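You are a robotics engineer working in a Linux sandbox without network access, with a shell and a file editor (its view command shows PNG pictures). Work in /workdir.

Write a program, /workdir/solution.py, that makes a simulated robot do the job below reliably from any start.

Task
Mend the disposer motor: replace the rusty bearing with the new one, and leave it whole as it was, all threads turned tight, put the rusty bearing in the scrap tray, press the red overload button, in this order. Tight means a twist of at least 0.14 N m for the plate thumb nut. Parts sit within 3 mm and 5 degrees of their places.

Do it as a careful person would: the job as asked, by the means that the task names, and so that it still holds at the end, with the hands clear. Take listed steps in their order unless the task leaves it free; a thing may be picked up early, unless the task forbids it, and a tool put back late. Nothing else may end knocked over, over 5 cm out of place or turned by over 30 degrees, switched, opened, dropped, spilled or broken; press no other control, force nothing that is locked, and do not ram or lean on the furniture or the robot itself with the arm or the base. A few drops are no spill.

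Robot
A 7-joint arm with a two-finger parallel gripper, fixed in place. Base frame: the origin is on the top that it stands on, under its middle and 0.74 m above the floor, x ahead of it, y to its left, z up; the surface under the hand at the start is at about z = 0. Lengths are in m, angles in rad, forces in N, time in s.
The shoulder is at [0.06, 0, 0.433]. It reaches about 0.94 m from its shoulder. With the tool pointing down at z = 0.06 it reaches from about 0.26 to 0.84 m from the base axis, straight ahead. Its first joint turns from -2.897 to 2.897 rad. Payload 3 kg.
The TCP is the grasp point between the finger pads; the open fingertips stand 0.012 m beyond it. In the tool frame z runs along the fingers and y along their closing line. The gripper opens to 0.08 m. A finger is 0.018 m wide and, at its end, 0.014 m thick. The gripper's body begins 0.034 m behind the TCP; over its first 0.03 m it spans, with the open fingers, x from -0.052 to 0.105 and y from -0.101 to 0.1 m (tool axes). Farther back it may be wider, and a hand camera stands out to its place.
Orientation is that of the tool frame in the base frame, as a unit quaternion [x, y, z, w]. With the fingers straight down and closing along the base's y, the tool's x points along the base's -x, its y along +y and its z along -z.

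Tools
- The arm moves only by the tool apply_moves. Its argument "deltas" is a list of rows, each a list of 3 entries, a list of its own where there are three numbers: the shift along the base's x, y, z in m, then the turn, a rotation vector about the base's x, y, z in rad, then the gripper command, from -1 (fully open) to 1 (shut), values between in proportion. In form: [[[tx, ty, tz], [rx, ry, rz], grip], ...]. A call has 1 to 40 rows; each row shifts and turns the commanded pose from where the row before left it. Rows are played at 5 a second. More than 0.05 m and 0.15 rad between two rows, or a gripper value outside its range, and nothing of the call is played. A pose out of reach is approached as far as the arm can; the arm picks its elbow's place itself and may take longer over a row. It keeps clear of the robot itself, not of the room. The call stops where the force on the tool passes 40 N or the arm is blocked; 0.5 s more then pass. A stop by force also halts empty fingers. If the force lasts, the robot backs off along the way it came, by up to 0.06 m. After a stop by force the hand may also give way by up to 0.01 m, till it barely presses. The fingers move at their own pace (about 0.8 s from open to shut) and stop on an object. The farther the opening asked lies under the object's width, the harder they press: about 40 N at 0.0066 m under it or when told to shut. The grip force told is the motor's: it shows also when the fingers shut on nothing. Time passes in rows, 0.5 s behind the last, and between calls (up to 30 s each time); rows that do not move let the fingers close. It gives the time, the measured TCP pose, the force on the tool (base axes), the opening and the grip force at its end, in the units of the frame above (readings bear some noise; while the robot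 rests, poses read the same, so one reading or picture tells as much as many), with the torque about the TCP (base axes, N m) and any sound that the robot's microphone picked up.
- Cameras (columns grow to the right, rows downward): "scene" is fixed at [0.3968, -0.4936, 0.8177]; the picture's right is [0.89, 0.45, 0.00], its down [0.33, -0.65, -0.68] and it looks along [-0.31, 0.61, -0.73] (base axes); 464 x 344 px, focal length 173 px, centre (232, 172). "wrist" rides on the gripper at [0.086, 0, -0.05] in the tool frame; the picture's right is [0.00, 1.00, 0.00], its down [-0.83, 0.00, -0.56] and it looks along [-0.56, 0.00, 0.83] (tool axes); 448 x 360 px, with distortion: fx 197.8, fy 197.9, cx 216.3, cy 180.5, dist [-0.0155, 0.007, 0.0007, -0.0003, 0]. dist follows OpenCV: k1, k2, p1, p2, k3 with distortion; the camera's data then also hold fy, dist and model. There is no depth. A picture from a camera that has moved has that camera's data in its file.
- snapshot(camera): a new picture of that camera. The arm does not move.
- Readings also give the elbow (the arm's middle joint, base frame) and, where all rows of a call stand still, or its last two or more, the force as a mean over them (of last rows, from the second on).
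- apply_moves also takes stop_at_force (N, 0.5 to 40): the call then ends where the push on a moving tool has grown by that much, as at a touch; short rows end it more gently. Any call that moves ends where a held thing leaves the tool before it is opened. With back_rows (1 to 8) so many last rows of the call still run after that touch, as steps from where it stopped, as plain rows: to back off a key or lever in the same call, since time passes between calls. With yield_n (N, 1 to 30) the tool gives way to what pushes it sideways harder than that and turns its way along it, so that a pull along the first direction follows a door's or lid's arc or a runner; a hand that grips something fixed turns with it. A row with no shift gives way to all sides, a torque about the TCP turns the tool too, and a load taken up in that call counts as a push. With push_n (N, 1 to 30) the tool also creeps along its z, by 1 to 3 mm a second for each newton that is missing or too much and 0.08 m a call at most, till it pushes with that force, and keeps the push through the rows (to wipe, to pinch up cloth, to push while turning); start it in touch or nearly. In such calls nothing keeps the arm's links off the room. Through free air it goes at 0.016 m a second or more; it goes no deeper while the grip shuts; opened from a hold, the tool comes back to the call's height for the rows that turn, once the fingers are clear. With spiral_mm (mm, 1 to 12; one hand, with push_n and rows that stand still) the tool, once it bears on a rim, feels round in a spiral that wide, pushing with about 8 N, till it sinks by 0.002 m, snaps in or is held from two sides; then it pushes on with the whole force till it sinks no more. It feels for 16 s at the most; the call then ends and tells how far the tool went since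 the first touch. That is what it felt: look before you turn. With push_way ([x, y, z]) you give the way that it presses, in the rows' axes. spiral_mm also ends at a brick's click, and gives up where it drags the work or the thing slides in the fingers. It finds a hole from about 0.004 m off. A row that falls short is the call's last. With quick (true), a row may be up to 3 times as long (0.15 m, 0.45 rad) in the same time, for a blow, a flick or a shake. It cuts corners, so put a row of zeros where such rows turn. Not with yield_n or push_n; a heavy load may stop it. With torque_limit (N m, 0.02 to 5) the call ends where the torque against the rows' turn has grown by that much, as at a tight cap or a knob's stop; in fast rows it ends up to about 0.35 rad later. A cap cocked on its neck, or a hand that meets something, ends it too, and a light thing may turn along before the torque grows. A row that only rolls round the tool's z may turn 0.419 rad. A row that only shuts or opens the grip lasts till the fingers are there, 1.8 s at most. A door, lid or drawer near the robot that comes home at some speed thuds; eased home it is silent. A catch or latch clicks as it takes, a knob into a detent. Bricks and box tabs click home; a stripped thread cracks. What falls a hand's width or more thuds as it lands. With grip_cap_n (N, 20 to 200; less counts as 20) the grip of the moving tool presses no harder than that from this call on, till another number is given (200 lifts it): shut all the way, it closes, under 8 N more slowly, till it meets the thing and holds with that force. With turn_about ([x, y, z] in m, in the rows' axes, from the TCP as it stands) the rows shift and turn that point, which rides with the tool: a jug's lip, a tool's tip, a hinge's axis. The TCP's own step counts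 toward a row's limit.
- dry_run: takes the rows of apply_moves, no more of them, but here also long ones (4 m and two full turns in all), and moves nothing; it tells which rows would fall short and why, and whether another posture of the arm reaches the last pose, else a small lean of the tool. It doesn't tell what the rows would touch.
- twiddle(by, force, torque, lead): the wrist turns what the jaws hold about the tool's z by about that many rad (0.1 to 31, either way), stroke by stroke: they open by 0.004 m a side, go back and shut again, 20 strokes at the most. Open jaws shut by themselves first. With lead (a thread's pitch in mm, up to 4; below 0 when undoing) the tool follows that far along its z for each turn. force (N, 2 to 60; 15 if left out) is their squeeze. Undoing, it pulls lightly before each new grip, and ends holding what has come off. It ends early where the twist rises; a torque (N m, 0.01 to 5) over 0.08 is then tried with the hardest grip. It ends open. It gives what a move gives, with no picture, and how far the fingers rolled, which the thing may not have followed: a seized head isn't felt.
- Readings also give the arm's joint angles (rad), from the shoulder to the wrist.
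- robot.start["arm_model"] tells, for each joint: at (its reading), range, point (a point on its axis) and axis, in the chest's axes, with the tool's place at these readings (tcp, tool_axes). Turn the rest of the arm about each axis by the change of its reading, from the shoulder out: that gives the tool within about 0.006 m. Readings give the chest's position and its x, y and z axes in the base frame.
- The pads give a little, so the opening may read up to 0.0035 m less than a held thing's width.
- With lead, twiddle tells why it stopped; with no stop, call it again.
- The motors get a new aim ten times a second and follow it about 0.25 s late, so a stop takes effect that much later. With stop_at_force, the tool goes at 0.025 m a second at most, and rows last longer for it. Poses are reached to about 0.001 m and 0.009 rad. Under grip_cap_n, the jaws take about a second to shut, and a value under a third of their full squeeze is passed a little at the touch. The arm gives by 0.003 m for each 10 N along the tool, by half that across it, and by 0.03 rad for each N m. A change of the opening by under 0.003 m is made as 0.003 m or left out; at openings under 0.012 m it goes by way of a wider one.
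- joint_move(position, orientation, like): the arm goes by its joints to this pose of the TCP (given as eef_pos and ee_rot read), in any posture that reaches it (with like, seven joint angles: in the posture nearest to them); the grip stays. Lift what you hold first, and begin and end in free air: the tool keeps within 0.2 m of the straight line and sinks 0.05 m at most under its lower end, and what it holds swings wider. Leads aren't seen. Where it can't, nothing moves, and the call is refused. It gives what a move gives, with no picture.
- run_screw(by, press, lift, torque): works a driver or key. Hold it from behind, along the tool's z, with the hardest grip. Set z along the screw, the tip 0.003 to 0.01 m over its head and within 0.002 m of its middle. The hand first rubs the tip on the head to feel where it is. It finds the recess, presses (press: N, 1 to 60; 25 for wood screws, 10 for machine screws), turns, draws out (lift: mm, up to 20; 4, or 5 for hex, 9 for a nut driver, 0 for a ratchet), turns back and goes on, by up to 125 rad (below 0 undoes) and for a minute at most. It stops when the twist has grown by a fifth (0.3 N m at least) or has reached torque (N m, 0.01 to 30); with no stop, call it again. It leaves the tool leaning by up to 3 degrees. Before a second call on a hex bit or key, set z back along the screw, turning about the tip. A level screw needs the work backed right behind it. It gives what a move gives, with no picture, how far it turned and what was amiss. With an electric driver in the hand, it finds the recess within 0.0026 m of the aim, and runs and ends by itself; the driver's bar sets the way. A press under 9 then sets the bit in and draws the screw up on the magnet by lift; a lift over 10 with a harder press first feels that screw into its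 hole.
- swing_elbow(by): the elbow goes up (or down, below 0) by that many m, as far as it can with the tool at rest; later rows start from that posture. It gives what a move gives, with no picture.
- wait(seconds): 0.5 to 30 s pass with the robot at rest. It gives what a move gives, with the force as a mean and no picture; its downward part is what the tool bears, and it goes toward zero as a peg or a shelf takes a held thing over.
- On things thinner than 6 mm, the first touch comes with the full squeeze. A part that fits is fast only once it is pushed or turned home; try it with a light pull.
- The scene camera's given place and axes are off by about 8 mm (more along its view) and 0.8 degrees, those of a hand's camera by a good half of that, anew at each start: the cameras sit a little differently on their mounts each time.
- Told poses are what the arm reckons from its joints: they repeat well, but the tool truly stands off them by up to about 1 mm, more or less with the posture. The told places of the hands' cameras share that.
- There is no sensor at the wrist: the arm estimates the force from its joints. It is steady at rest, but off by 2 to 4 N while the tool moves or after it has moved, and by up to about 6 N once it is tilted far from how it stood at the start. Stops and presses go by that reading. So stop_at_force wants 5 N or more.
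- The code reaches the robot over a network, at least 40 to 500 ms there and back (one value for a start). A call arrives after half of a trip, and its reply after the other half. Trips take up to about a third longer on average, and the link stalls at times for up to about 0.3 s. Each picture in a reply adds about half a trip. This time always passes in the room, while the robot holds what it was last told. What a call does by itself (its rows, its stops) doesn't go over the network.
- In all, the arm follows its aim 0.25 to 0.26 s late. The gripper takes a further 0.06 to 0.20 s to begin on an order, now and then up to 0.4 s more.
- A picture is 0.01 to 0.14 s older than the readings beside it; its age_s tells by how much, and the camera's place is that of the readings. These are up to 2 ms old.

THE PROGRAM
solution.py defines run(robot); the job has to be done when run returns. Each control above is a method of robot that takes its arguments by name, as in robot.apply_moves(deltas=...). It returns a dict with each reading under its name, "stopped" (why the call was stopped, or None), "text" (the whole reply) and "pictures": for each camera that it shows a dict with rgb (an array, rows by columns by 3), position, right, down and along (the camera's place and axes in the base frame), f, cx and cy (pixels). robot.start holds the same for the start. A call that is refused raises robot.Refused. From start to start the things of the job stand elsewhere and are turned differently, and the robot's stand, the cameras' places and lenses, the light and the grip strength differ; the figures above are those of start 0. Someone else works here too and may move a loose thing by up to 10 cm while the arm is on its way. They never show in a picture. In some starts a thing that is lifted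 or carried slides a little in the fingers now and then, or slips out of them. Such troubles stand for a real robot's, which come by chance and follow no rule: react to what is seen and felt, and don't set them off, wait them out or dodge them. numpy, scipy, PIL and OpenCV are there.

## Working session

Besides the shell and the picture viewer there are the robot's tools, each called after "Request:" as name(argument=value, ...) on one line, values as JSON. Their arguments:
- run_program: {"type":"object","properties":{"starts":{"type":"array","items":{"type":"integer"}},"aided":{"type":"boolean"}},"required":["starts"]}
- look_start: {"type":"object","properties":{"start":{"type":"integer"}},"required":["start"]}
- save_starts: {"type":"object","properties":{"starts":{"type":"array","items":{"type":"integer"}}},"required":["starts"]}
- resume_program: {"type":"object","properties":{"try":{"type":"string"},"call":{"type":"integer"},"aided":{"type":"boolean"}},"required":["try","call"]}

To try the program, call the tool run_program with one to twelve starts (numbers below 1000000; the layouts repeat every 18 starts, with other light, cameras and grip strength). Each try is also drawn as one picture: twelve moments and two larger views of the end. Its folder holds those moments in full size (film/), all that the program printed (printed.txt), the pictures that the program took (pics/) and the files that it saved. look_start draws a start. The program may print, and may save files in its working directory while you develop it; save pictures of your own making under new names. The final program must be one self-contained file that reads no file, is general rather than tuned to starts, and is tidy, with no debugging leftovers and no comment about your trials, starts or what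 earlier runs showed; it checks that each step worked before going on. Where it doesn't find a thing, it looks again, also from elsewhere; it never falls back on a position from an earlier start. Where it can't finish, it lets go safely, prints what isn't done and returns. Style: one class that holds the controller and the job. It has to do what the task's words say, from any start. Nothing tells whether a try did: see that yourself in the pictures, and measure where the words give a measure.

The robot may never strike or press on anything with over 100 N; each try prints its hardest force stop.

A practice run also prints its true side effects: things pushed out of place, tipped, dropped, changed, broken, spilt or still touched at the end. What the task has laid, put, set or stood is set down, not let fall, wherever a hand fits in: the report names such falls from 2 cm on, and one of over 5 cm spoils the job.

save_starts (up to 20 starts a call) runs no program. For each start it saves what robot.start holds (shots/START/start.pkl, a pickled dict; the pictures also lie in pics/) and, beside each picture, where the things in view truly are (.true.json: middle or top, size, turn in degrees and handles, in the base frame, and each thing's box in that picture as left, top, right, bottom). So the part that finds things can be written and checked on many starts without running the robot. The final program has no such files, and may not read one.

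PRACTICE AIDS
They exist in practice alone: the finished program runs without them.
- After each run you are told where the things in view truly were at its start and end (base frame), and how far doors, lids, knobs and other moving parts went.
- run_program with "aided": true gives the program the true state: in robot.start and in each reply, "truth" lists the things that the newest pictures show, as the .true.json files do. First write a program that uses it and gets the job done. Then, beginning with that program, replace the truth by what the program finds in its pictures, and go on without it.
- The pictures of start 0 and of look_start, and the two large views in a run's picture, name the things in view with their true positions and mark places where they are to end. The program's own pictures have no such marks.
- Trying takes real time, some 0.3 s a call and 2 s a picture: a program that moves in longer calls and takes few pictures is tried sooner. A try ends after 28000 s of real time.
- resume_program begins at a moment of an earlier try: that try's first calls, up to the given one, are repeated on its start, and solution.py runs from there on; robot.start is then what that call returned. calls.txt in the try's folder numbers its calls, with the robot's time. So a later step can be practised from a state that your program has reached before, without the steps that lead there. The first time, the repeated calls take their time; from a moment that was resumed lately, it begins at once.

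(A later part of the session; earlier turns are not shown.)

```bash
cd /workdir && cat src/30_find.py src/35_lost.py
```

```text
    # ------------------------------------------------------------------ finding things

    def plan_view(self, view, centre, half, z, cell):
        """The pixels of a level square grid round the centre, and the grid's points."""
        ticks = np.arange(-int(half / cell), int(half / cell) + 1) * cell
        x, y = np.meshgrid(centre[0] + ticks, centre[1] + ticks)
        points = np.stack([x, y, np.full_like(x, z)], -1)
        return self.project(view, points).astype(np.float32), points

    def round_places(self, view, shape, centre, radius, floor, count):
        """The places where the shape's top circles fit the picture's edges best."""
        circles = [c for c in shape["circles"] if c[:2] == (0, 0)]
        z = circles[0][2]
        radii = [c[3] for c in circles if abs(c[2] - z) < 0.0015]
        origin = self.camera(view)[0]
        cell = max(radius / 170, 0.8 * (origin[2] - floor - z) / view["focal"][0], max(radii) / 40)
        pixels, points = self.plan_view(view, centre, radius + max(radii), floor + z, cell)
        lab = cv2.GaussianBlur(self.sample(view["lab"], pixels), (0, 0), 0.8)
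        gy, gx = np.gradient(lab, axis=(0, 1))
        norm = self.in_sight(view, pixels) / ((gx * gx + gy * gy).sum(-1) + 1.5 ** 2)
        ticks = np.arange(-int(max(radii) / cell) - 3, int(max(radii) / cell) + 4)
        x, y = np.meshgrid(ticks, ticks)
        ring = sum(np.exp(-0.5 * (np.hypot(x, y) - r / cell) ** 2) for r in radii)
        angle = 2 * np.arctan2(y, x)
        score = sum(cv2.filter2D((field * norm).astype(np.float32), -1, ring * wave / ring.sum(),
                                 borderType=cv2.BORDER_CONSTANT)
                    for field, wave in (((gx * gx - gy * gy).sum(-1), np.cos(angle)),
                                        (2 * (gx * gy).sum(-1), np.sin(angle))))
        if not shape.get("keyed"):
            spot = shape["spots"][0]
            band = np.exp(-0.5 * (np.hypot(x, y) - spot[3] / cell) ** 2)
            tint = self.sample(self.tint(view, spot[4]), pixels)
            score *= 0.5 + cv2.filter2D(tint, -1, band / band.sum())
        score[np.linalg.norm(points[..., :2] - centre[:2], axis=-1) > radius] = 0
        peaks = np.argwhere((score == cv2.dilate(score, np.ones((9, 9)))) & (score > 0.04))
        peaks = sorted(peaks, key=lambda p: -score[tuple(p)])[:count]
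        return [points[tuple(p)][:2] for p in peaks]

    def colour_match(self, view, shape, poses):
        """How well the shape's coloured spots are matched at each pose."""
        x, y, z, radius, colour = shape["spots"][0]
        angle = np.linspace(0, 2 * np.pi, 24, endpoint=False)
        ring = np.column_stack([x + radius * np.cos(angle), y + radius * np.sin(angle), z + 0 * angle])
        pixels = self.project(view, [self.placed(pose, ring) for pose in poses])
        return self.sample(self.tint(view, colour), pixels).mean(1)

    def evenness(self, view, shape, pose):
        """How much of the colour on a round part's top depends on nothing but the distance from its axis."""
        *_, z, radius = shape["circles"][0]
        angle = np.linspace(0, 2 * np.pi, 24, endpoint=False)
        radii = np.linspace(0.1, 1.0, 12)[:, None] * radius
        points = np.stack([radii * np.cos(angle), radii * np.sin(angle), z + 0 * radii * angle], -1)
        lab = self.sample(view["lab"], self.project(view, self.placed(pose, points)))
        return float(lab.mean(1).var(0).sum() / (lab.reshape(-1, 3).var(0).sum() + 1.0))

    def behind_motor(self, view, points):
        """Which of the points on the bench the motor hides from the camera."""
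        origin = self.camera(view)[0]
        hidden = False
        for z in np.linspace(0, MOTOR_HEIGHT, 10):
            ray = points[..., :2] + (origin[:2] - points[..., :2]) * z / origin[2]
            hidden = hidden | (np.linalg.norm(ray - self.motor[:2], axis=-1) < MOTOR_RADIUS + 0.01)
        return hidden & (points[..., 2] < 0.1) & (origin[2] > MOTOR_HEIGHT)

    def best_turn(self, view, shape, pose):
        """The pose turned so that the shape's off-centre marks lie on the picture's."""
        points, tangents = self.outline(dict(shape, circles=[c for c in shape["circles"] if c[:2] != (0, 0)]))
        poses = [np.r_[pose[:3], yaw, 0, 0] for yaw in np.arange(-np.pi, np.pi, 0.035)]
        pixels = self.project(view, [self.placed(p, points) for p in poses])
        along = self.project(view, [self.placed(p, points + 1e-4 * tangents) for p in poses]) - pixels
        normals = along[..., ::-1] * (1, -1) / (np.linalg.norm(along, axis=-1, keepdims=True) + 1e-12)
        edge = (np.tanh(self.contrast(view, pixels, normals, 1.5) / 3) * self.in_sight(view, pixels)).mean(1)
        return poses[int(np.argmax(edge + 0.3 * self.colour_match(view, shape, poses)))]

    def sightings(self, view, shape, centre, radius, floor=0.0, count=4):
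        """Poses of the shape near the centre in a view, each with its quality, the best first."""
        keyed = shape.get("keyed", False)
        rough = 0.003 if self.calibrated and view["gap"] is not None else 0.012
        found = []
        for place in self.round_places(view, shape, centre, radius, floor, count):
            pose = np.r_[place, floor, 0, 0, 0]
            if keyed:
                pose = self.best_turn(view, shape, pose)
                pose = self.snap(view, shape, pose, (rough, rough, rough), rough / 3)
            pose, _, share = self.fit([view], shape, pose, [0.004, 0.004, rough, 0.05 * keyed, 0, 0])
            match = self.colour_match(view, shape, [pose])[0]
            shown = self.in_sight(view, self.project(view, self.placed(pose, self.outline(shape)[0]))).mean()
            if share > 0.35 and match > 0.25 and shown > 0.55 and (keyed or not self.behind_motor(view, pose[:3])):
                evenness = 1.0 if keyed else self.evenness(view, shape, pose)
                found.append((share * min(1.0, match + 0.6) * min(1.0, evenness + 0.35), pose))
        return sorted(found, key=lambda item: -item[0])

    def agreed_sighting(self, views, name, centre, radius):
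        """The summed quality and the pose of the sighting on the bench that the views agree on best."""
        seen = [(quality, pose) for view in views
                for quality, pose in self.sightings(view, PARTS[name], centre, radius, count=10)
                if all(np.linalg.norm((pose[:3] - place)[:2]) > 0.012 for _, place in self.known_parts())]
        votes = [(sum(quality for quality, other in seen if np.linalg.norm((other - pose)[:2]) < 0.007), pose)
                 for _, pose in sorted(seen, key=lambda sighting: -sighting[0])]
        return max(votes, key=lambda vote: vote[0], default=(0, np.zeros(6)))

    def motor_shape(self):
        """The motor with the parts that are on it now."""
        shape = {key: list(value) if isinstance(value, list) else value for key, value in HOUSING.items()}
        shape["boxes"] = list(HOUSING["boxes"])
        if "plate" not in self.fitted:
            shape["circles"] += OPEN_TOP
            return shape
        for seat in ("plate", "near stud", "far stud"):
            if seat in self.fitted:
                part, (x, _, z) = PARTS[self.fitted[seat]], SEATS[seat]
                shape["circles"] += [(c[0] + x, c[1], c[2] + z, c[3]) for c in part["circles"]]
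                shape["boxes"] += [(*b[:4], b[4] + z) for b in part.get("boxes", ())]
                shape["solids"] += [(s[0] + x, s[1], s[2] + z, s[3] + z, s[4]) for s in part["solids"]]
        return shape

    def seat(self, name):
        return self.placed(self.motor, SEATS[name])

    def find_motor(self):
        """Finds the motor in the first pictures, else by looking all round, and goes over it."""
        pictures = self.robot.start["pictures"]

        def views():
            yield self.develop(pictures["wrist"], self.state["finger_gap"])
            yield self.develop(pictures["scene"], None)
            for height, lean in ((0.4, 0.0), (0.36, 0.3)):
                self.go(self.at_height(height))
                for turn in (0.0, 1.5, 3.0, -1.5):
                    if self.glide(np.r_[self.aim[:3], self.polar(self.aim)[1] + turn, lean]):
                        yield self.look()

        shape = self.motor_shape()
        for view in views():
            for _, pose in self.sightings(view, shape, SHOULDER, 0.72, count=6)[:2]:
                if self.polar(pose)[0] < 0.3:
                    continue
                self.motor = pose
                self.go(self.at_height(min(self.aim[2], 0.4)))
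                above = self.look_down(pose[:2] - 0.04 * self.heading(self.polar(pose)[1]))
                seen = self.sightings(above, shape, pose, 0.15)
                if seen and seen[0][0] > 0.5:
                    self.motor = seen[0][1] * (1, 1, 0, 1, 0, 0)
                    self.mount[2] += seen[0][1][2]
                    return above
        raise RuntimeError("the motor was not found")

    def calibrate(self):
        """Finds how the hand camera truly sits, from views of the motor with the hand turned and shifted."""
        shape = self.motor_shape()
        marks, rough_mount = self.outline(shape)[0][::10], self.mount
        for _ in range(3):
            angle = self.polar(self.motor)[1]
            views, pixels = [], []
            for turn, side, z in ((-1.4, 0.045, 0.25), (-0.3, -0.045, 0.23), (0.8, 0.0, 0.215),
                                  (1.9, 0.045, 0.23), (3.0, -0.045, 0.25)):
                place = self.motor[:2] + side * self.heading(angle + np.pi / 2)
                self.travel([*place, z, angle + turn, 0])
                view = self.look()
                seen = self.sightings(view, shape, self.motor, 0.13, count=2)
                if seen:
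                    pose = self.fit([view], shape, seen[0][1], [0.005, 0.005, 0.005, 0.03, 0.02, 0.02])[0]
                    views.append(view)
                    pixels.append(self.project(view, self.placed(pose, marks)))
                    self.motor = pose * (1, 1, 0, 1, 0, 0)
            if len(views) < 4:
                continue

            def misses(values):
                points = self.placed(np.r_[values[:2], 0, values[2], 0, 0], marks)
                return np.concatenate([(self.project(view, points, values[3:]) - seen).ravel()
                                       for view, seen in zip(views, pixels)] + [values[3:] / 0.005])

            guess = least_squares(misses, np.r_[self.motor[[0, 1, 3]], np.zeros(6)], loss="cauchy", x_scale=0.01).x
            self.mount = guess[3:]
            pose, self.mount, share = self.fit(
                views, shape, np.r_[guess[:2], 0, guess[2], 0, 0], [0.005, 0.005, 0, 0.03, 0.002, 0.002],
                mount_slack=np.repeat([0.005, 0.01], 3))
            if share > 0.55:
                self.motor, self.calibrated = pose * (1, 1, 0, 1, 0, 0), True
                return
            self.mount = rough_mount
        raise RuntimeError("the hand camera could not be calibrated on the motor")

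    def check_motor(self, view):
        """Measures the motor's place again; tells whether it still stands where it stood."""
        shape = self.motor_shape()
        pose, _, share = self.fit([view], shape, self.motor, [0.002, 0.002, 0.0005, 0.01, 0, 0], (4, 2.5, 1.5, 1.5))
        if share > 0.45:
            self.motor = pose * (1, 1, 0, 1, 0, 0)
            return True
        for height in (None, 0.33, 0.4):
            if height:
                view = self.look_down(self.motor, height)
            seen = self.sightings(view, shape, self.motor, 0.2)
            if seen and seen[0][0] > 0.4:
                self.motor = seen[0][1] * (1, 1, 0, 1, 0, 0)
                return False
        raise RuntimeError("the motor is not where it stood and was not found again")

    def find_tray(self, views, colour, centre, radius):
        """Notes where the tray of this colour stands, from the view that shows it best; tells whether any does."""
        cell, boxes = 0.002, []
        for view in views:
            pixels, points = self.plan_view(view, centre, radius + 0.09, TRAY_RIMS[colour] - 0.004, cell)
            mask = (self.sample(self.tint(view, colour), pixels) > 0.5) & self.in_sight(view, pixels)
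            mask = cv2.morphologyEx(mask.astype(np.uint8), cv2.MORPH_OPEN, np.ones((3, 3)))
            for contour in cv2.findContours(mask, cv2.RETR_EXTERNAL, cv2.CHAIN_APPROX_SIMPLE)[0]:
                box = cv2.minAreaRect(contour)
                misfit = np.abs(np.sort(box[1]) * cell - TRAY_SIZE).max()
                if misfit < 0.025 and cv2.contourArea(contour) * cell ** 2 > 0.007:
                    boxes.append((misfit, points[0, 0, :2] + cv2.boxPoints(box) * cell))
        if boxes:
            corners = min(boxes, key=lambda pair: pair[0])[1]
            self.trays[colour] = {"middle": corners.mean(0), "sides": corners[[1, 3]] - corners[0],
                                  "rim": np.linspace(corners, np.roll(corners, 1, 0), 20).reshape(-1, 2)}
        return bool(boxes)

    def map_bench(self, views):
        """Maps how far each place on the bench is from its edge and from the things on it."""
        cell = 0.004
        plain, covered, slopes = 0, 0, []
        for view in views:
            pixels, points = self.plan_view(view, self.motor, 0.56, 0.0, cell)
            origin = self.camera(view)[0]
            seen = self.in_sight(view, pixels) & (np.linalg.norm(points - origin, axis=-1) < 0.75)
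            seen &= ~self.behind_motor(view, points)
            lab = self.sample(view["lab"], pixels)
            odd = (np.hypot(lab[..., 1], lab[..., 2]) > 9) | (lab[..., 0] < 0.45 * np.median(lab[seen][:, 0]))
            gy, gx = np.gradient(cv2.GaussianBlur(lab[..., 0], (0, 0), 1.0))
            even = cv2.erode((seen & ~odd).astype(np.uint8), np.ones((9, 9))) > 0
            slopes.append(np.column_stack([points[even][:, :2], gx[even], gy[even]]))
            plain = plain | (seen & ~odd)
            covered = covered | (seen & odd)
        points = points[..., :2]
        covered = cv2.morphologyEx(covered.astype(np.uint8), cv2.MORPH_OPEN, np.ones((2, 2)))
        on_bench = [self.motor[:2]] + [item["pose"][:2] for item in self.lying]
        on_bench += [tray["middle"] for tray in self.trays.values()]
        inside = walled = np.full(covered.shape, np.inf)
        for normal, offset in self.bench_edges(np.vstack(slopes), np.array(on_bench + [np.zeros(2)])):
            inside = np.minimum(inside, offset - points @ normal)
            if normal @ self.robot.start["pictures"]["scene"]["position"][:2] < offset:
                walled = np.minimum(walled, offset - points @ normal)
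        unknown = cv2.morphologyEx(covered, cv2.MORPH_OPEN, np.ones((4, 4))) * (inside > 0)
        for place, size in zip(on_bench, (0.16, 0.11, 0.11)):
            unknown[np.linalg.norm(points - place, axis=-1) < size] = 0
        covered = cv2.morphologyEx(covered, cv2.MORPH_CLOSE, cv2.getStructuringElement(cv2.MORPH_ELLIPSE, (17, 17)))
< truncated lines 248-252 >
...                "elbow room": elbow_room[kept].ravel(), "inside": inside[kept].ravel(),
                      "head room": np.minimum(elbow_room, walled)[kept].ravel()}

    @staticmethod
    def bench_edges(slopes, on_bench):
        """Long, sharp, straight lines that leave the given places well on one side."""
        best = []
        for angle in np.radians(np.arange(0, 360, 0.5)):
            normal = np.array([np.cos(angle), np.sin(angle)])
            least = (on_bench @ normal).max() + 0.1
            bins = np.round((slopes[:, :2] @ normal - least) / 0.004).astype(int) + 6
            kept = (bins >= 0) & (bins < 130)
            total = np.bincount(bins[kept], np.tanh(slopes[kept, 2:] @ normal / 0.8), 130)
            score = np.abs(total[4:-4] - (total[:-8] + total[8:]) / 2)
            best.append((score.max(), normal, least + (score.argmax() - 2) * 0.004))
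        edges = []
        for score, normal, offset in sorted(best, key=lambda line: -line[0]):
            if score > 100 and all(normal @ other < 0.7 for other, _ in edges):
                edges.append((normal, offset))
        return edges

    def head_room(self, point):
        """How far the point is from unknown things, and from the bench's edges that may have a wall behind them."""
        if not self.bench:
            return 0.0
        return self.bench["head room"][np.linalg.norm(self.bench["points"] - point[:2], axis=1).argmin()]

    def free_spots(self, name):
        """Places on the bench for a part, the best first: near the motor, in easy reach, clear of everything."""
        points = self.bench["points"]
        half = MOTOR_RADIUS if name == "plate" else 0.025
        reach = np.linalg.norm(points - SHOULDER, axis=1)
        away = np.linalg.norm(points - self.motor[:2], axis=1)
        sideways = np.abs((points - self.motor[:2]) @ self.heading(self.polar(self.motor)[1] + np.pi / 2))
        room = np.minimum(self.bench["room"], self.bench["inside"] - 0.005) - half
        cost = (np.abs(away - 0.215) + 0.3 * np.abs(reach - 0.5) + 3 * np.maximum(0.34 - reach, 0)
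                - 0.7 * np.minimum(self.bench["inside"] - half, 0.07)
                - np.minimum(self.bench["elbow room"], 0.2) - 2 * np.minimum(sideways, 0.14))
        taken = [(item["pose"][:2], item["name"]) for item in self.lying]
        if name != "plate":
            if self.fitted.get("plate") and "new bearing" not in self.fitted.values():
                taken += [(spot, "plate") for spot in self.free_spots("plate")[:1]]
            cost += sum(0.4 * np.linalg.norm(points - place, axis=1) for place, other in taken if other == "plate")
        for place, other in taken:
            size = MOTOR_RADIUS if other == "plate" else 0.025
            room = np.minimum(room, np.linalg.norm(points - place, axis=1) - size - half)
        usable = (room > 0.006) & (reach > 0.3) & (reach < 0.72) & (away > 0.19) & (self.bench["elbow room"] > 0.11)
        spots = []
        for spot in points[usable][np.argsort((cost - 3 * np.minimum(room, 0.02))[usable])]:
            if len(spots) < 6 and all(np.linalg.norm(spot - other) > 0.04 for other in spots):
                yaws = self.wrist_yaws(spot, np.arange(0, 6.28, 0.4))
                if any(self.clearance(np.r_[spot, PARTS[name]["grasp"], yaw, 0]) > 0.02 for yaw in yaws):
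                    spots.append(spot)
        return spots

    def survey(self):
        """Finds the motor, the scrap tray, the new bearing and room to lay parts down."""
        views = [self.find_motor()]
        outward = self.heading(self.polar(self.motor)[1])
        views.append(self.look_down(self.motor[:2] + 0.14 * outward))
        views.append(self.look_down(self.motor[:2] - 0.24 * outward))
        self.calibrate()
        self.find_tray(views, "red", self.motor, 0.5)
        self.lying = []
        spare = self.note_lying("new bearing", np.r_[self.motor[:2] - 0.24 * outward, 0, 0, 0, 0], lost=True)
        quality, pose = self.agreed_sighting(views, "new bearing", self.motor, 0.42)
        if quality > 0.5:
            spare["pose"] = pose
        else:
            self.search(spare)
        spare["pose"][2], spare["lost"] = TRAY_FLOOR, False
        self.map_bench(views)
        if not self.free_spots("plate"):
            raise RuntimeError("there is no room on the bench for the plate")

    # ------------------------------------------------------------------ parts that lie askew

    @staticmethod
    def unit(vectors):
        return vectors / (np.linalg.norm(vectors, axis=-1, keepdims=True) + 1e-9)

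    def evidence(self, view, colour, blur):
        """Per pixel: the direction of the edge there as a doubled angle, its strength, and the colour's match."""
        gy, gx = np.gradient(view["lab"], axis=(0, 1))
        energy = (gx * gx + gy * gy).sum(-1) + 2.0 ** 2
        layers = [(gx * gx - gy * gy).sum(-1) / energy, 2 * (gx * gy).sum(-1) / energy, self.tint(view, colour)]
        sight = self.in_sight(view, np.moveaxis(np.indices(energy.shape)[::-1], 0, -1))
        return cv2.GaussianBlur(np.dstack(layers).astype(np.float32) * sight[..., None], (0, 0), blur)

    def ring_scores(self, view, evidence, shape, centres, axes, count):
        """How well a ring with each of these centres and axes explains the view's edges and colours."""
        half = shape["height"] / 2
        rings = np.array([c[2:] for c in shape["circles"] if c[:2] == (0, 0)]) - (half, 0)
        angle = (np.arange(count) + 0.5) * 2 * np.pi / count
        around = np.column_stack([np.cos(angle), np.sin(angle), 0 * angle])
        points, tangents = [], []
        for z, radius in rings:
            covered = any(abs(r - radius) < 0.001 and above > z + 0.004 for above, r in rings)
            shown = around[: count // 2 if covered else count]
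            points += [radius * shown + (0, 0, z)]
            tangents += [np.cross((0, 0, radius), shown) * 2 * np.pi / count]
            if covered:
                points += [np.array([(side * radius, 0, z + k * half / 2) for side in (-1, 1) for k in (1, 3)])]
                tangents += [np.tile((0, 0, half), (4, 1))]
        points, tangents = np.vstack(points), np.vstack(tangents)
        sight = self.unit(self.camera(view)[0] - centres)
        up = axes * np.sign((axes * sight).sum(1, keepdims=True))
        across = self.unit(np.cross(sight, up))
        frames = np.stack([across, np.cross(up, across), up], 1)
        pixels = self.project(view, centres[:, None] + points @ frames)
        along = self.project(view, centres[:, None] + (points + tangents) @ frames) - pixels
        found = self.sample(evidence, pixels)
        u, v = along[..., 0], along[..., 1]
        length = np.hypot(u, v) + 1e-6
        way = np.stack([v * v - u * u, -2 * u * v], -1) / length[..., None] ** 2
        match = (way * found[..., :2]).sum(-1)
        if shape.get("keyed"):
            edge = 1.15 * match.mean(1)
        else:
            lengthwise = (way * self.unit((way * length[..., None]).sum(1, keepdims=True))).sum(-1)
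            sides, ends = ((match * weight).sum(1) / weight.sum(1)
                           for weight in (length * (1 + lengthwise), length * (1 - lengthwise)))
            edge = np.sqrt(np.maximum(sides, 0) * np.maximum(ends, 0))
        *_, z, radius, colour = shape["spots"][-1]
        spot = radius * around + (0, 0, z - half)
        wall = rings[0, 1] * around[1: count // 2 - 1]
        face, wall = (self.sample(evidence, self.project(view, centres[:, None] + p @ frames))[..., 2].mean(1)
                      for p in (spot, wall))
        facing = (up * sight).sum(1)
        wall = {"blue": 0.5, "steel": face}.get(colour, wall)
        return edge * (0.3 + 0.7 * (facing * face + (1 - facing) * wall))

    def relief(self, points, margin):
        """The height of the known things under the points; a margin widens what stands up."""
        local = (points[..., :2] - self.motor[:2]) @ self.turn(self.motor)[:2, :2]
        heights = BOARD_TOP * (np.abs(local) < np.add(HOUSING["boxes"][0][1:4:2], margin)).all(-1)
        for colour, tray in self.trays.items():
            local = (points[..., :2] - tray["middle"]) @ self.unit(tray["sides"]).T
            outside = (np.abs(local) - np.linalg.norm(tray["sides"], axis=1) / 2).max(-1)
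            heights = np.maximum(heights, TRAY_RIMS[colour] * (np.abs(outside + 0.001) < 0.0025 + margin))
        rings = [(*self.placed(self.motor, (x, y, 0))[:2], *rest) for x, y, *rest in RELIEF]
        rings += [(*place[:2], -1, c[3], place[2] + c[2]) for name, place in self.known_parts()
                  for c in PARTS[name]["circles"] if c[:2] == (0, 0)]
        for x, y, inner, outer, top in rings:
            radius = np.hypot(points[..., 0] - x, points[..., 1] - y)
            heights = np.maximum(heights, top * ((radius > inner - margin) & (radius < outer + margin)))
        return heights

    def known_parts(self):
        return ([(name, self.seat(seat)) for seat, name in self.fitted.items()]
                + [(item["name"], item["pose"][:3]) for item in self.lying if not item["lost"]])

    def resting(self, shape, places, axes, margin):
        """How high the centre of a part with this axis lies when it is lowered onto each place."""
        radius, half = shape["circles"][0][3], shape["height"] / 2
        around = self.heading(np.arange(12) * np.pi / 6).T
        top = shape["circles"][0][2] - half
        points = np.vstack([np.column_stack([r * around, np.full(12, z)])
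                            for r, z in ((radius, -half), (0.65 * radius, -half), (radius, top))])
        up = axes * np.where(axes[:, 2:] < 0, -1, 1)
        across = self.unit(np.cross(up, (1e-4, 0, 1)))
        offsets = points @ np.stack([across, np.cross(up, across), up], 1)
        under = self.relief(places[:, None, :2] + offsets[..., :2], margin)
        if shape.get("keyed"):
            under[under > 0.1] = np.maximum(under[under > 0.1], SEATS["plate"][2])
        return (under - offsets[..., 2]).max(1)

    def propped(self):
        """Centres and axes of the plate as it stands on its edge and leans on the motor."""
        azimuth, tilt, floor = (grid.ravel() for grid in np.meshgrid(
            np.arange(0, 2 * np.pi, 0.035), np.arange(0.6, 1.56, 0.04), (0, BOARD_TOP)))
        out = np.minimum((SEATS["plate"][2] - floor) / np.tan(tilt), 2 * MOTOR_RADIUS * np.cos(tilt))
        out += MOTOR_RADIUS * (1 - np.cos(tilt))
        axes = np.column_stack([(np.sin(tilt) * self.heading(azimuth)).T, np.cos(tilt)])
        middles = np.column_stack([self.motor[:2] + (out * self.heading(azimuth)).T,
                                   floor + MOTOR_RADIUS * np.sin(tilt)])
        return middles + PARTS["plate"]["height"] / 2 * axes, axes

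    def guesses(self, views, layers, shape, place, radius):
        """Centres and axes with which a part may have come to rest round the place."""
        ticks = np.arange(-radius, radius, 0.004)
        places = np.stack(np.meshgrid(ticks, ticks), -1).reshape(-1, 2)
        places = place + places[np.linalg.norm(places, axis=1) < radius]
        upright = np.tile((0.0, 0.0, 1.0), (len(places), 1))
        centres = np.column_stack([places, self.resting(shape, places, upright, -0.0025)])
        promise = 0
        for view, layer in zip(views, layers):
            if shape.get("keyed"):
                promise += self.ring_scores(view, cv2.GaussianBlur(layer, (0, 0), 2), shape, centres, upright, 24)
            else:
                promise += self.sample(cv2.GaussianBlur(layer[..., 2], (0, 0), 6), self.project(view, centres))
        tilts = (0, 0.13, 0.3, 0.7) if shape.get("keyed") else (0, 0.5, 1.0, 1.5)
        axes = [np.r_[np.sin(tilt) * self.heading(2 * np.pi * k / count), np.cos(tilt)]
                for tilt, count in zip(tilts, (1, 7, 12, 13)) for k in range(count)]
        places = places[np.argsort(-promise)[:700]]
        places, axes = np.repeat(places, len(axes), 0), np.tile(axes, (len(places), 1))
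        low, high = (self.resting(shape, places, axes, margin) for margin in (-0.0025, 0.0015))
        levels = [(low + k * 0.007, low > -1) for k in range(3)] + [(high, high > low + 0.018)]
        poses = [(np.column_stack([places, z])[kept], axes[kept]) for z, kept in levels]
        return [np.vstack(values) for values in zip(*poses, *[self.propped()] * shape.get("keyed", 0))]

    def locate(self, views, item, place, radius):
        """The score, centre and axis of the pose round the place that fits the part best in all views."""
        shape = PARTS[item["name"]]
        doubts = [(spot, 0.0) for name, spot in self.known_parts()
                  if "plate" not in (name, item["name"]) and name != self.fitted.get("bearing")]
        doubts += [(spot, MISS_TRUST) for spot, _ in item["misses"]]

        def scores(layers, centres, axes, count):
            blocks = [slice(k, k + 4000) for k in range(0, len(centres), 4000)]
            seen = np.array([self.in_sight(view, self.project(view, centres)) & ~self.behind_motor(view, centres)
                             for view in views])
            score = [np.concatenate([self.ring_scores(view, layer, shape, centres[b], axes[b], count) for b in blocks])
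                     for view, layer in zip(views, layers)]
            score = (seen * score).sum(0) / np.maximum(seen.sum(0), 2.1)
            for spot, trust in doubts:
                score[np.linalg.norm((centres - spot)[:, :2], axis=1) < 0.012] *= trust
            return score

        def likely(centres, axes):
            low, high = (self.resting(shape, centres, axes, margin) for margin in (-0.0025, 0.0015))
            sunk, afloat = low - centres[:, 2], centres[:, 2] - high
            return 1 - 60 * np.maximum(sunk - 0.002, 0) - 25 * np.maximum(afloat - 0.002, 0)

        coarse, fine = ([self.evidence(view, shape["spots"][-1][4], blur) for view in views] for blur in (1.3, 0.6))
        centres, axes = self.guesses(views, coarse, shape, place, radius)
        count = 24 if shape.get("keyed") else 12
        best = np.argsort(-scores(coarse, centres, axes, count))[:150]
        centres, axes = centres[best], axes[best]
        chance, tilting = np.random.default_rng(0), 0.0024 / shape["circles"][0][3]
        for spread, kept in ((1.0, 100), (0.7, 60), (0.5, 40), (0.35, 20), (0.25, 10), (0.15, 1)):
            noise = spread * chance.normal(size=(2, len(centres), 40, 3)) * (np.arange(40) > 0)[:, None]
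            tried = centres[:, None] + 0.0015 * noise[0], self.unit(axes[:, None] + tilting * noise[1])
            flat = [values.reshape(-1, 3) for values in tried]
            score = (scores(coarse if spread > 0.6 else fine, *flat, 2 * count) * likely(*flat)).reshape(-1, 40)
            best = np.argsort(-score.max(1))[:kept]
            centres, axes = (values[best, score[best].argmax(1)] for values in tried)
        return score.max(), centres[0], axes[0] * np.sign(axes[0, 2])
```

```bash
cd /workdir && cat src/40_hold.py src/45_rescue.py
```

```text
    # ------------------------------------------------------------------ taking up and setting down

    def note_lying(self, name, pose, lost=False):
        """Remembers a part that lies loose, and with it the places and yaws at which the hand has missed it."""
        self.lying.append({"name": name, "pose": pose, "lost": lost, "misses": []})
        return self.lying[-1]

    @staticmethod
    def missed_yaws(item):
        return [yaw for spot, yaw in item["misses"] if np.linalg.norm((spot - item["pose"][:3])[:2]) < 0.012]

    def try_for(self, item, taking, *arguments):
        """Tries to take a lying part; after a miss the part counts as lost."""
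        try:
            taking(item, *arguments)
        except RuntimeError:
            item["misses"].append((item["pose"][:3] + (0, 0, PARTS[item["name"]]["height"] / 2), self.aim[3]))
            item["lost"] = True
            raise

    def note_hold(self, name, pose):
        """Remembers how the part at this pose sits in the hand."""
        tool = self.tool.as_matrix()
        self.held, self.hold = name, (tool.T @ (pose[:3] - self.tcp), tool.T @ self.turn(pose))
        self.askew = None

    def held_pose(self):
        tool = self.tool.as_matrix()
        axes = tool @ self.hold[1]
        tilt = np.cross((0, 0, 1), axes[:, 2])
        tilt *= np.arccos(np.clip(axes[2, 2], -1, 1)) / (np.linalg.norm(tilt) + 1e-9)
        level = Rotation.from_rotvec(-tilt).as_matrix() @ axes
        return np.r_[self.tcp + tool @ self.hold[0], np.arctan2(level[1, 0], level[0, 0]), tilt[:2]]

    def check_hold(self, view):
        """Measures how the part sits in the fingers now; tells whether it could be made out."""
        shape, pose = UPTURNED_NUT if self.upturned else PARTS[self.held], self.held_pose()
        yaw = 0.03 * shape.get("keyed", False)
        fitted, _, share = self.fit([view], shape, pose, [0.001, 0.001, 0.0002, yaw, 0.005, 0.005], held=True)
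        if share < 0.5:
            pose = self.snap(view, shape, pose, (0.008, 0, 0.008), 0.001, held=True)
            slid, _, better = self.fit([view], shape, pose, [0.002, 0.001, 0.002, 3 * yaw, 0.03, 0.2], held=True)
            if better > share + 0.08:
                fitted, share = slid, better
        if share > 0.35:
            self.note_hold(self.held, fitted)
        return share > 0.35

    def carrying(self, place, yaw):
        """The stance that holds the part level at the place."""
        offset, axes = self.hold
        lean = np.arctan2(axes[0, 2], -axes[2, 2])
        lean *= abs(lean) > 0.04
        return np.r_[place - self.attitude(yaw, lean).apply(offset), yaw, lean]

    def grasping(self, name, pose, yaw, lean=0.0):
        """The stance that takes a part by its sides with the fingertips just over its underside."""
        turn = self.attitude(yaw, lean)
        lowest = turn.apply([-np.sign(lean) * FINGER_HALF_WIDTH, 0, FINGERTIP])
        on_axis = turn.apply([-np.clip(lean / 0.75, -1, 1) * FINGER_HALF_WIDTH, 0, FINGERTIP])
        return np.r_[pose[:2] - on_axis[:2], pose[2] + PARTS[name]["grasp"] - FINGERTIP - lowest[2], yaw, lean]

    def roomiest(self, name, stances, item=None):
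        """A few unlike ones of the stances, with room for the hand and for the fingers round the part."""
        ring = np.array([self.heading(angle) for angle in np.linspace(0, 2 * np.pi, 80)])
        board = self.outline(HOUSING)[0]
        things = [self.placed(self.motor, board)[:, :2]] + [tray["rim"] for tray in self.trays.values()]
        things += [other["pose"][:2] + PARTS[other["name"]]["circles"][0][3] * ring
                   for other in self.lying if other is not item]
        things = np.vstack(things)
        fingers = (FINGER_HALF_WIDTH, (PARTS[name]["width"] + SPARE_GAP) / 2 + FINGER_THICKNESS)
        rated = []
        for stance in stances:
            offsets = (things - stance[:2]) @ np.column_stack([self.heading(stance[3] + k) for k in (0, np.pi / 2)])
            finger_room = np.linalg.norm(np.maximum(np.abs(offsets) - fingers, 0), axis=1).min()
            room = self.clearance(stance)
            if room > MARGIN and finger_room > 0:
                turning = abs(stance[3] - self.polar(stance)[1] - np.mean(WRIST_TURN))
                rated.append((min(room, 0.03) + 2 * min(finger_room, 0.008) - 0.002 * turning, stance))
        chosen = []
        for _, stance in sorted(rated, key=lambda pair: -pair[0]):
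            if all(abs(stance[3] - other[3]) > 0.35 for other in chosen):
                chosen.append(stance)
        return chosen[:4]

    def grasps(self, item):
        """Stances to take a lying part, the upright ones first."""
        name, pose = item["name"], item["pose"]
        yaws = self.wrist_yaws(pose)
        if name == "plate":
            turns = [t for t in np.arange(4) * np.pi / 2 if self.wrist_yaws(self.motor, [self.motor[3] + t])]
            yaws = self.wrist_yaws(pose, pose[3] + np.array(turns))
        for lean in LEANS:
            stances = [self.grasping(name, pose, yaw, lean) for yaw in yaws]
            stances = [stance for stance in stances if not self.stand_hides(stance, pose[:3])]
            for cramped in (False, True):
                yield from self.roomiest(name, [s for s in stances if self.cramped([s, s]) == cramped], item)

    def stand_hides(self, stance, point):
        """Whether the robot's stand is in the camera's line to the point, from a little over the stance."""
        eye = stance[:3] + self.attitude(*stance[3:]).apply(CAMERA) + (0, 0, 0.025)
        line = np.linspace(point, eye, 30)
        return ((line > STAND[0] - 0.005) & (line < STAND[1] + (0.005, 0.005, 0))).all(1).any()

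    def pick(self, name):
        """Takes up a lying part, right side up."""
        for _ in range(3):
            self.try_for(next(item for item in self.lying if item["name"] == name), self.take_up)
            self.straighten()
            if not self.upturned:
                return
            self.set_down(self.rolling_places())
            self.try_for(self.lying[-1], self.turn_over)
        raise RuntimeError(f"the {name} does not come to lie right side up")

    def take_up(self, item):
        """Takes up a part that lies flat."""
        name = item["name"]
        for _ in range(3):
            self.jaws(PARTS[name]["width"] + SPARE_GAP)
            stance = self.go_down(self.grasps(item), 0.1 if name == "plate" else 0.065)
            view = self.look()
            seen = self.sightings(view, PARTS[name], item["pose"], 0.025, item["pose"][2])
            if not seen:
                break
            moved = seen[0][1] - item["pose"]
            item["pose"] = seen[0][1]
            item["pose"][2] = TRAY_FLOOR * (item["pose"][2] > TRAY_FLOOR / 2)
            turned = ((moved[3] + np.pi) % (2 * np.pi) - np.pi) * (name == "plate")
            if np.linalg.norm(moved[:2]) < 0.008 and abs(turned) < 0.15:
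                self.close_on(item, view, stance[3] + turned, stance[4])
            self.rise()
            if self.held:
                return
        raise RuntimeError(f"the {name} is not seen where it lay")

    def close_on(self, item, view, yaw, lean):
        """Goes down round a part that the view shows, checks how it lies, and grips it."""
        name, shape = item["name"], PARTS[item["name"]]
        keyed = shape.get("keyed", False)
        pose = self.fit([view], shape, item["pose"], [0.003, 0.003, 0.001, 0.03 * keyed, 0, 0])[0]
        stance = self.grasping(name, pose, yaw, lean)
        self.go(stance + (0, 0, 0.025, 0, 0))
        views = [view, self.look()]
        slack = [0.002, 0.002, 0.002, 0.03 * keyed, 0, 0]
        pose, _, share = self.fit(views, shape, pose, slack)
        if shape is NUT:
            other, _, better = self.fit(views, UPTURNED_NUT, pose, slack)
            if better > share + 0.1:
                pose, share, self.upturned = other, better, True
        if share < 0.5:
            raise RuntimeError(f"the {name} does not lie flat")
        item["pose"] = pose
        stance = self.grasping(name, pose, yaw, lean)
        self.go(stance + (0, 0, 0.02, 0, 0))
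        if self.touch(stance[2], 8) and self.tcp[2] > stance[2] + 0.003:
            raise RuntimeError(f"the fingers did not get down round the {name}")
        self.settle()
        self.jaws(0)
        if not self.gripping(name):
            raise RuntimeError(f"the {name} was not gripped")
        self.lying = [other for other in self.lying if other is not item]
        self.note_hold(name, pose)
        self.check_hold(self.look())

    def set_down(self, places):
        """Sets the held part down at the first of the places that the arm can get to."""
        name = self.held
        stance = self.go_down((stance for place in places for stance in self.roomiest(
            name, [self.carrying(place, yaw) for yaw in self.wrist_yaws(place)])), 0.04)
        place = stance[:3] + self.attitude(*stance[3:]).apply(self.hold[0])
        self.check_hold(self.look())
        stance = self.carrying(place, stance[3])
        self.go(stance + (0, 0, 0.02, 0, 0))
        if not self.touch(stance[2] - 0.008) or self.held_pose()[2] > place[2] + 0.006:
            self.bench["room"] = np.minimum(self.bench["room"],
                                            np.linalg.norm(self.bench["points"] - place[:2], axis=1))
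            raise RuntimeError(f"the place for the {name} was not free")
        pose = self.held_pose()
        self.jaws(PARTS[name]["width"] + SPARE_GAP)
        self.note_lying(name, np.r_[pose[:2], place[2], pose[3], 0, 0])
        self.rise()

    def lay_aside(self):
        self.set_down(np.r_[spot, 0.0] for spot in self.free_spots(self.held))

    # ------------------------------------------------------------------ getting a lost part back

    def look_for(self, item, place, height):
        """The score, centre and axis of the likeliest pose of a part in three views from over the place."""
        angle = self.polar(self.motor)[1]
        if self.head_room(place) < 0.12 and np.linalg.norm(place - self.motor[:2]) > MOTOR_RADIUS:
            height = HIGH
        views = [self.look_down(place + 0.05 * self.heading(angle + k * np.pi / 1.5), height) for k in (1, 0, 2)]
        for colour in TRAY_RIMS:
            self.find_tray(views, colour, place, 0.15)
        votes, pose = self.agreed_sighting(views, item["name"], place, 0.25)
        votes *= MISS_TRUST ** len(self.missed_yaws(dict(item, pose=pose))) * (self.relief(pose, 0.006) == 0)
        flat = (0.3 * votes, np.r_[pose[:2], PARTS[item["name"]]["height"] / 2], np.array([0.0, 0.0, 1.0]))
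        if flat[0] >= SURE:
            return flat
        return max(flat, self.locate(views, item, place, 0.17), key=lambda result: result[0])

    def search(self, item):
        """Looks for a part on the motor and all round it, nearest to where it was first; returns centre and axis."""
        last, middle = item["pose"][:2], self.motor[:2]
        bearing = np.arctan2(*(last - middle)[::-1])
        places = [middle] + [middle + 0.19 * self.heading(bearing + k * np.pi / 3) for k in range(6)]
        places += [last] * int(np.linalg.norm(last - middle) > 0.24)
        self.jaws(0.08)
        found = []
        for place in sorted(places, key=lambda place: np.linalg.norm(place - last)):
            found.append(self.look_for(item, place, TRANSIT if place is middle else 0.25))
            if found[-1][0] >= SURE:
                break
        else:
            likeliest = sorted(found, key=lambda result: -result[0])[:2]
            found += [self.look_for(item, centre[:2], TRANSIT) for _, centre, _ in likeliest]
        score, centre, axis = max(found, key=lambda result: result[0])
        if score < 0.6 * SURE:
            raise RuntimeError(f"the {item['name']} was not found")
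        item["pose"] = np.r_[centre[:2], centre[2] - PARTS[item["name"]]["height"] / 2, 0, 0, 0]
        return centre, axis

    def fingertip_heights(self, places, frame, span, gap, over_motor):
        """How low the fingertips get at each place, as they close from the gap to the span."""
        across = np.linspace(span / 2, gap / 2 + FINGER_THICKNESS, 7)
        swept = np.stack(np.meshgrid(np.linspace(-1, 1, 7) * FINGER_HALF_WIDTH, np.r_[across, -across]), -1)
        points = places[:, None] + swept.reshape(-1, 2) @ frame
        past_wall = over_motor & (np.linalg.norm(points - self.motor[:2], axis=-1) > MOTOR_RADIUS)
        return np.maximum(self.relief(points, 0.0005), past_wall * SEATS["plate"][2]).max(1) + 0.0005

    def rescue_grips(self, item, centre, axis):
        """Ways to get the fingers round a part that lies askew: their merit, fingertip place, yaw and gap."""
        radius, half = PARTS[item["name"]]["width"] / 2, PARTS[item["name"]]["height"] / 2
        palm = np.stack(np.meshgrid(np.linspace(-0.022, 0.022, 12), np.linspace(-0.1, 0.1, 51)), -1).reshape(-1, 2)
        shifts = np.linspace(-1, 1, 19) * (FINGER_HALF_WIDTH + 0.25 * radius)
        outward = np.arctan2(*(centre - self.motor[:3])[1::-1])
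        over_motor = centre[2] > 0.1
        for yaw in self.wrist_yaws(centre, outward + np.arange(64) * np.pi / 32):
            frame = np.array([self.heading(yaw), self.heading(yaw + np.pi / 2)])
            facing = abs(frame[1] @ axis[:2])
            span = 2 * (radius * np.sqrt(1 - facing ** 2) + half * facing)
            highest = centre[2] + (0.6 * radius if facing > 0.9 else half * axis[2] * (facing < 0.4))
            doubt = (0.012 * facing * np.sqrt(1 - facing ** 2) + 0.001 * facing
                     + 0.004 * sum(abs(np.sin(yaw - other)) < 0.4 for other in self.missed_yaws(item)))
            places = centre[:2] + shifts[:, None] * frame[0]
            lowest = np.full(len(places), centre[2] - 0.006)
            if over_motor:
                lowest = np.maximum(lowest, self.relief(places[:, None] + palm @ frame, 0).max(1) - PALM_HEIGHT)
            for spare in (0.004, 0.006, 0.009, SPARE_GAP):
                tips = np.maximum(lowest, self.fingertip_heights(places, frame, span, span + spare, over_motor))
                merits = (np.minimum(highest - tips, 0.006) + 2 * np.minimum(highest - tips, 0)
                          + 0.2 * spare - 35 * shifts ** 2 - doubt)
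                best = merits.argmax()
                tip = max(lowest[best], tips[best] - 0.005 * over_motor)
                yield merits[best], np.r_[places[best], tip], yaw, span + spare

    def plate_ways(self, centre, axis):
        """Ways to the boss of the plate as it leans on something, the roomiest first."""
        plate = PARTS["plate"]
        tilt, azimuth = np.arccos(axis[2]), np.arctan2(axis[1], axis[0])
        grip = centre + (plate["grasp"] - plate["height"] / 2 + 0.001) * axis
        stances = [np.r_[grip, self.easy_yaw(centre, [azimuth + turn]), lean]
                   for turn, lean in ((0, tilt), (np.pi, -tilt))]
        return [(stance + np.r_[0.055 * axis, 0, 0], stance, plate["width"] + SPARE_GAP)
                for stance in sorted(stances, key=lambda stance: -self.clearance(stance, 0))
                if self.clearance(stance, 0) > -0.003]

    def rescue_ways(self, item, centre, axis):
        """The best few unlike ways to a part that lies askew: where to start, where to grip, and the gap."""
        if item["name"] == "plate" and axis[2] < np.cos(0.3):
            return self.plate_ways(centre, axis)
        over_motor = centre[2] > 0.1
        grips = list(self.rescue_grips(item, centre, axis))
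        leans = (0.0,) if over_motor else LEANS + STEEP_LEANS
        lift = (0, 0, PARTS[item["name"]]["grasp"] - FINGERTIP)
        ways = []
        for (merit, tip, yaw, gap), lean in sorted(((grip, lean) for grip in grips for lean in leans),
                                                   key=lambda pair: 0.003 * abs(pair[1]) - pair[0][0]):
            if merit < -0.03 or len(ways) > 11:
                break
            if all(abs(yaw - way[1][3]) > 0.25 or lean != way[1][4] for way in ways):
                stance = self.grasping(item["name"], tip - lift, yaw, lean)
                start = stance - np.r_[self.attitude(yaw, lean).apply([0, 0, 0.045]), 0, 0]
                start[2] = max(start[2], (TRANSIT - 0.01) * over_motor)
                wrist = self.wrist(start)
                if lean and self.polar(wrist)[0] > NEAREST and self.head_room(wrist) < min(self.head_room(tip), 0.04):
                    continue
                if over_motor or self.clearance(stance, 0) > 0.003 and self.clearance(start) > MARGIN:
                    ways.append((start, stance, gap))
        return ways

    def rescue(self, item, centre, axis):
        """Takes up a part that lies askew or in a tight place."""
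        ways = self.rescue_ways(item, centre, axis)
        self.jaws(PARTS[item["name"]]["width"] + SPARE_GAP)
        reached = self.go_down([way[0] for way in ways], 0, stop_at_force=15)
        start, stance, gap = next(way for way in ways if way[0] is reached)
        self.jaws(gap)
        self.settle()
        self.glide(stance, step=0.003, stop_at_force=8)
        self.jaws(0)
        width = self.state["finger_gap"]
        if width < 0.007 or not self.glide(start, step=0.004, stop_at_force=15):
            self.jaws(min(gap, width + 0.02))
            self.go(start)
            raise RuntimeError(f"the {item['name']} could not be lifted")
        self.lying = [other for other in self.lying if other is not item]
        self.held, self.askew = item["name"], self.tool.inv().apply(axis)
        self.rise()

    def lay_flat(self):
        """Lets a rescued part down onto the bench, leaning so that it comes to lie on its face."""
        name = self.held
        lean = max(np.linspace(-0.4, 0.7, 12),
                   key=lambda lean: abs(self.attitude(0, lean).apply(self.askew)[2]) - 0.01 * abs(lean))
        height = 0.03 + PARTS[name]["circles"][0][3] * np.hypot(*self.attitude(0, lean).apply(self.askew)[:2])
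        self.glide(np.r_[self.aim[:4], lean])
        self.go_down((stance for spot in self.free_spots(name) for stance in self.roomiest(
            name, [np.r_[spot, height, yaw, lean] for yaw in self.wrist_yaws(spot)])), 0.01)
        self.touch(0.0)
        self.jaws(self.state["finger_gap"] + SPARE_GAP)
        self.note_lying(name, np.r_[self.tcp, 0, 0, 0], lost=True)
        self.rise()

    def rolled(self, stance, place):
        """The stance that holds a nut, gripped at the place, a little over it with the hand leant the other way."""
        centre = place + (0, 0, NUT["height"] / 2)
        offset = self.attitude(*stance[3:]).inv().apply(centre - stance[:3])
        turn = self.attitude(stance[3], ROLLING_LEANS[1])
        return np.r_[centre + (0, 0, 0.004) - turn.apply(offset), stance[3], ROLLING_LEANS[1]]

    def rolling_grasps(self, name, place, item=None):
        """Stances to take a nut at the place, from which the arm has room to lean right over to its other side."""
        def free(stance):
            turn = self.attitude(*stance[3:])
            points, back = turn.apply(self.hand) + stance[:3], stance[:3] - turn.apply([0, 0, WRIST_BACK])
            return (self.clearance(stance) > MARGIN and (points[:, 2] > self.relief(points, 0.01) + 0.004).all()
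                    and np.linalg.norm(back[:2] - self.motor[:2]) > ROLLING_ROOM
                    and (stance[4] < 0 or self.head_room(back) > 0.12))

        azimuth = self.polar(place)[1]
        for turn in np.copysign((0.9, 0.7, 1.1, 0.5), self.polar(self.motor)[1] - azimuth):
            stance = self.grasping(name, place, azimuth + turn, ROLLING_LEANS[0])
            path = [stance, self.rolled(stance, place)]
            if (all(map(free, path)) and self.roomiest(name, [stance], item)
                    and self.reachable(self.route(stance) + path[1:])):
                yield stance

    def rolling_places(self):
        """Free places on the bench where the held nut can be rolled over, far from the motor and from walls."""
        points = self.bench["points"]
        reach, away = (np.linalg.norm(points - centre, axis=1) for centre in (SHOULDER, self.motor[:2]))
        room = np.minimum(self.bench["room"], self.bench["inside"] - 0.005)
        for item in self.lying:
            radius = PARTS[item["name"]]["circles"][0][3]
            room = np.minimum(room, np.linalg.norm(points - item["pose"][:2], axis=1) - radius)
        merit = (np.minimum(away, 0.33) + np.minimum(self.bench["elbow room"], 0.3)
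                 + 2 * np.minimum(room, 0.06) - 0.2 * np.abs(reach - 0.62))
        usable = (room > 0.03) & (reach > 0.4) & (reach < 0.675) & (away > ROLLING_ROOM) & (away < 0.42)
        tried = []
        for spot in points[usable][np.argsort(-merit[usable])]:
            if len(tried) < 8 and all(np.linalg.norm(spot - other) > 0.03 for other in tried):
                tried.append(spot)
                if next(self.rolling_grasps(self.held, np.r_[spot, 0.0]), None) is not None:
                    yield np.r_[spot, 0.0]

    def turn_over(self, item):
        """Rolls a nut that lies upside down onto its side, and with a second grip on to its other face."""
        name, place, lift = item["name"], item["pose"][:3], np.array([0, 0, 0.01, 0, 0])
        stance = self.go_down(self.rolling_grasps(name, place, item), 0.02)
        for raised in (0, (NUT["width"] - NUT["height"]) / 2):
            self.touch(stance[2] + raised, 8)
            self.jaws(0)
            if not self.gripping(name):
                raise RuntimeError(f"the {name} could not be turned over")
            self.go(self.aim + lift, self.rolled(stance, place) + lift, step=0.005)
            self.touch(0.0)
            self.jaws(NUT["width"] + 0.008)
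            self.go(self.aim + 0.4 * lift, stance + lift)
        self.rise()

    def lies_free(self, item):
        """Whether a part lies on the bench, clear of the motor and the other parts, and was not missed there."""
        place, radius = item["pose"][:3], PARTS[item["name"]]["circles"][0][3]
        crowded = any(np.linalg.norm((other - place)[:2]) < radius + PARTS[name]["circles"][0][3] + 0.004
                      for name, other in self.known_parts())
        return (place[2] < 0.009 and np.linalg.norm((self.motor[:3] - place)[:2]) > 0.15 + 0.4 * radius
                and not crowded and not self.missed_yaws(item))

    def recover(self):
        """Brings the hand up, and sees to it that a lost part lies flat on the bench at a known place."""
        if self.gap == 0 and not self.held:
            self.jaws(self.state["finger_gap"] + SPARE_GAP)
        self.rise()
        for _ in range(5):
            self.straighten()
            if self.held and self.askew is not None:
                self.lay_flat()
            item = next((item for item in self.lying[::-1] if item["lost"]), None)
            if not item:
                return
            if self.held:
                self.lay_aside()
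            centre, axis = self.search(item)
            if axis[2] > np.cos(0.35) and self.lies_free(item):
                item["pose"][2], item["lost"] = 0.0, False
                continue
            if 0.1 < centre[2] < SEATS["bearing"][2] and axis[2] > np.cos(0.6):
                self.take_off("bearing")
            self.try_for(item, self.rescue, centre, axis)
        raise RuntimeError("a part does not come to lie flat")
```

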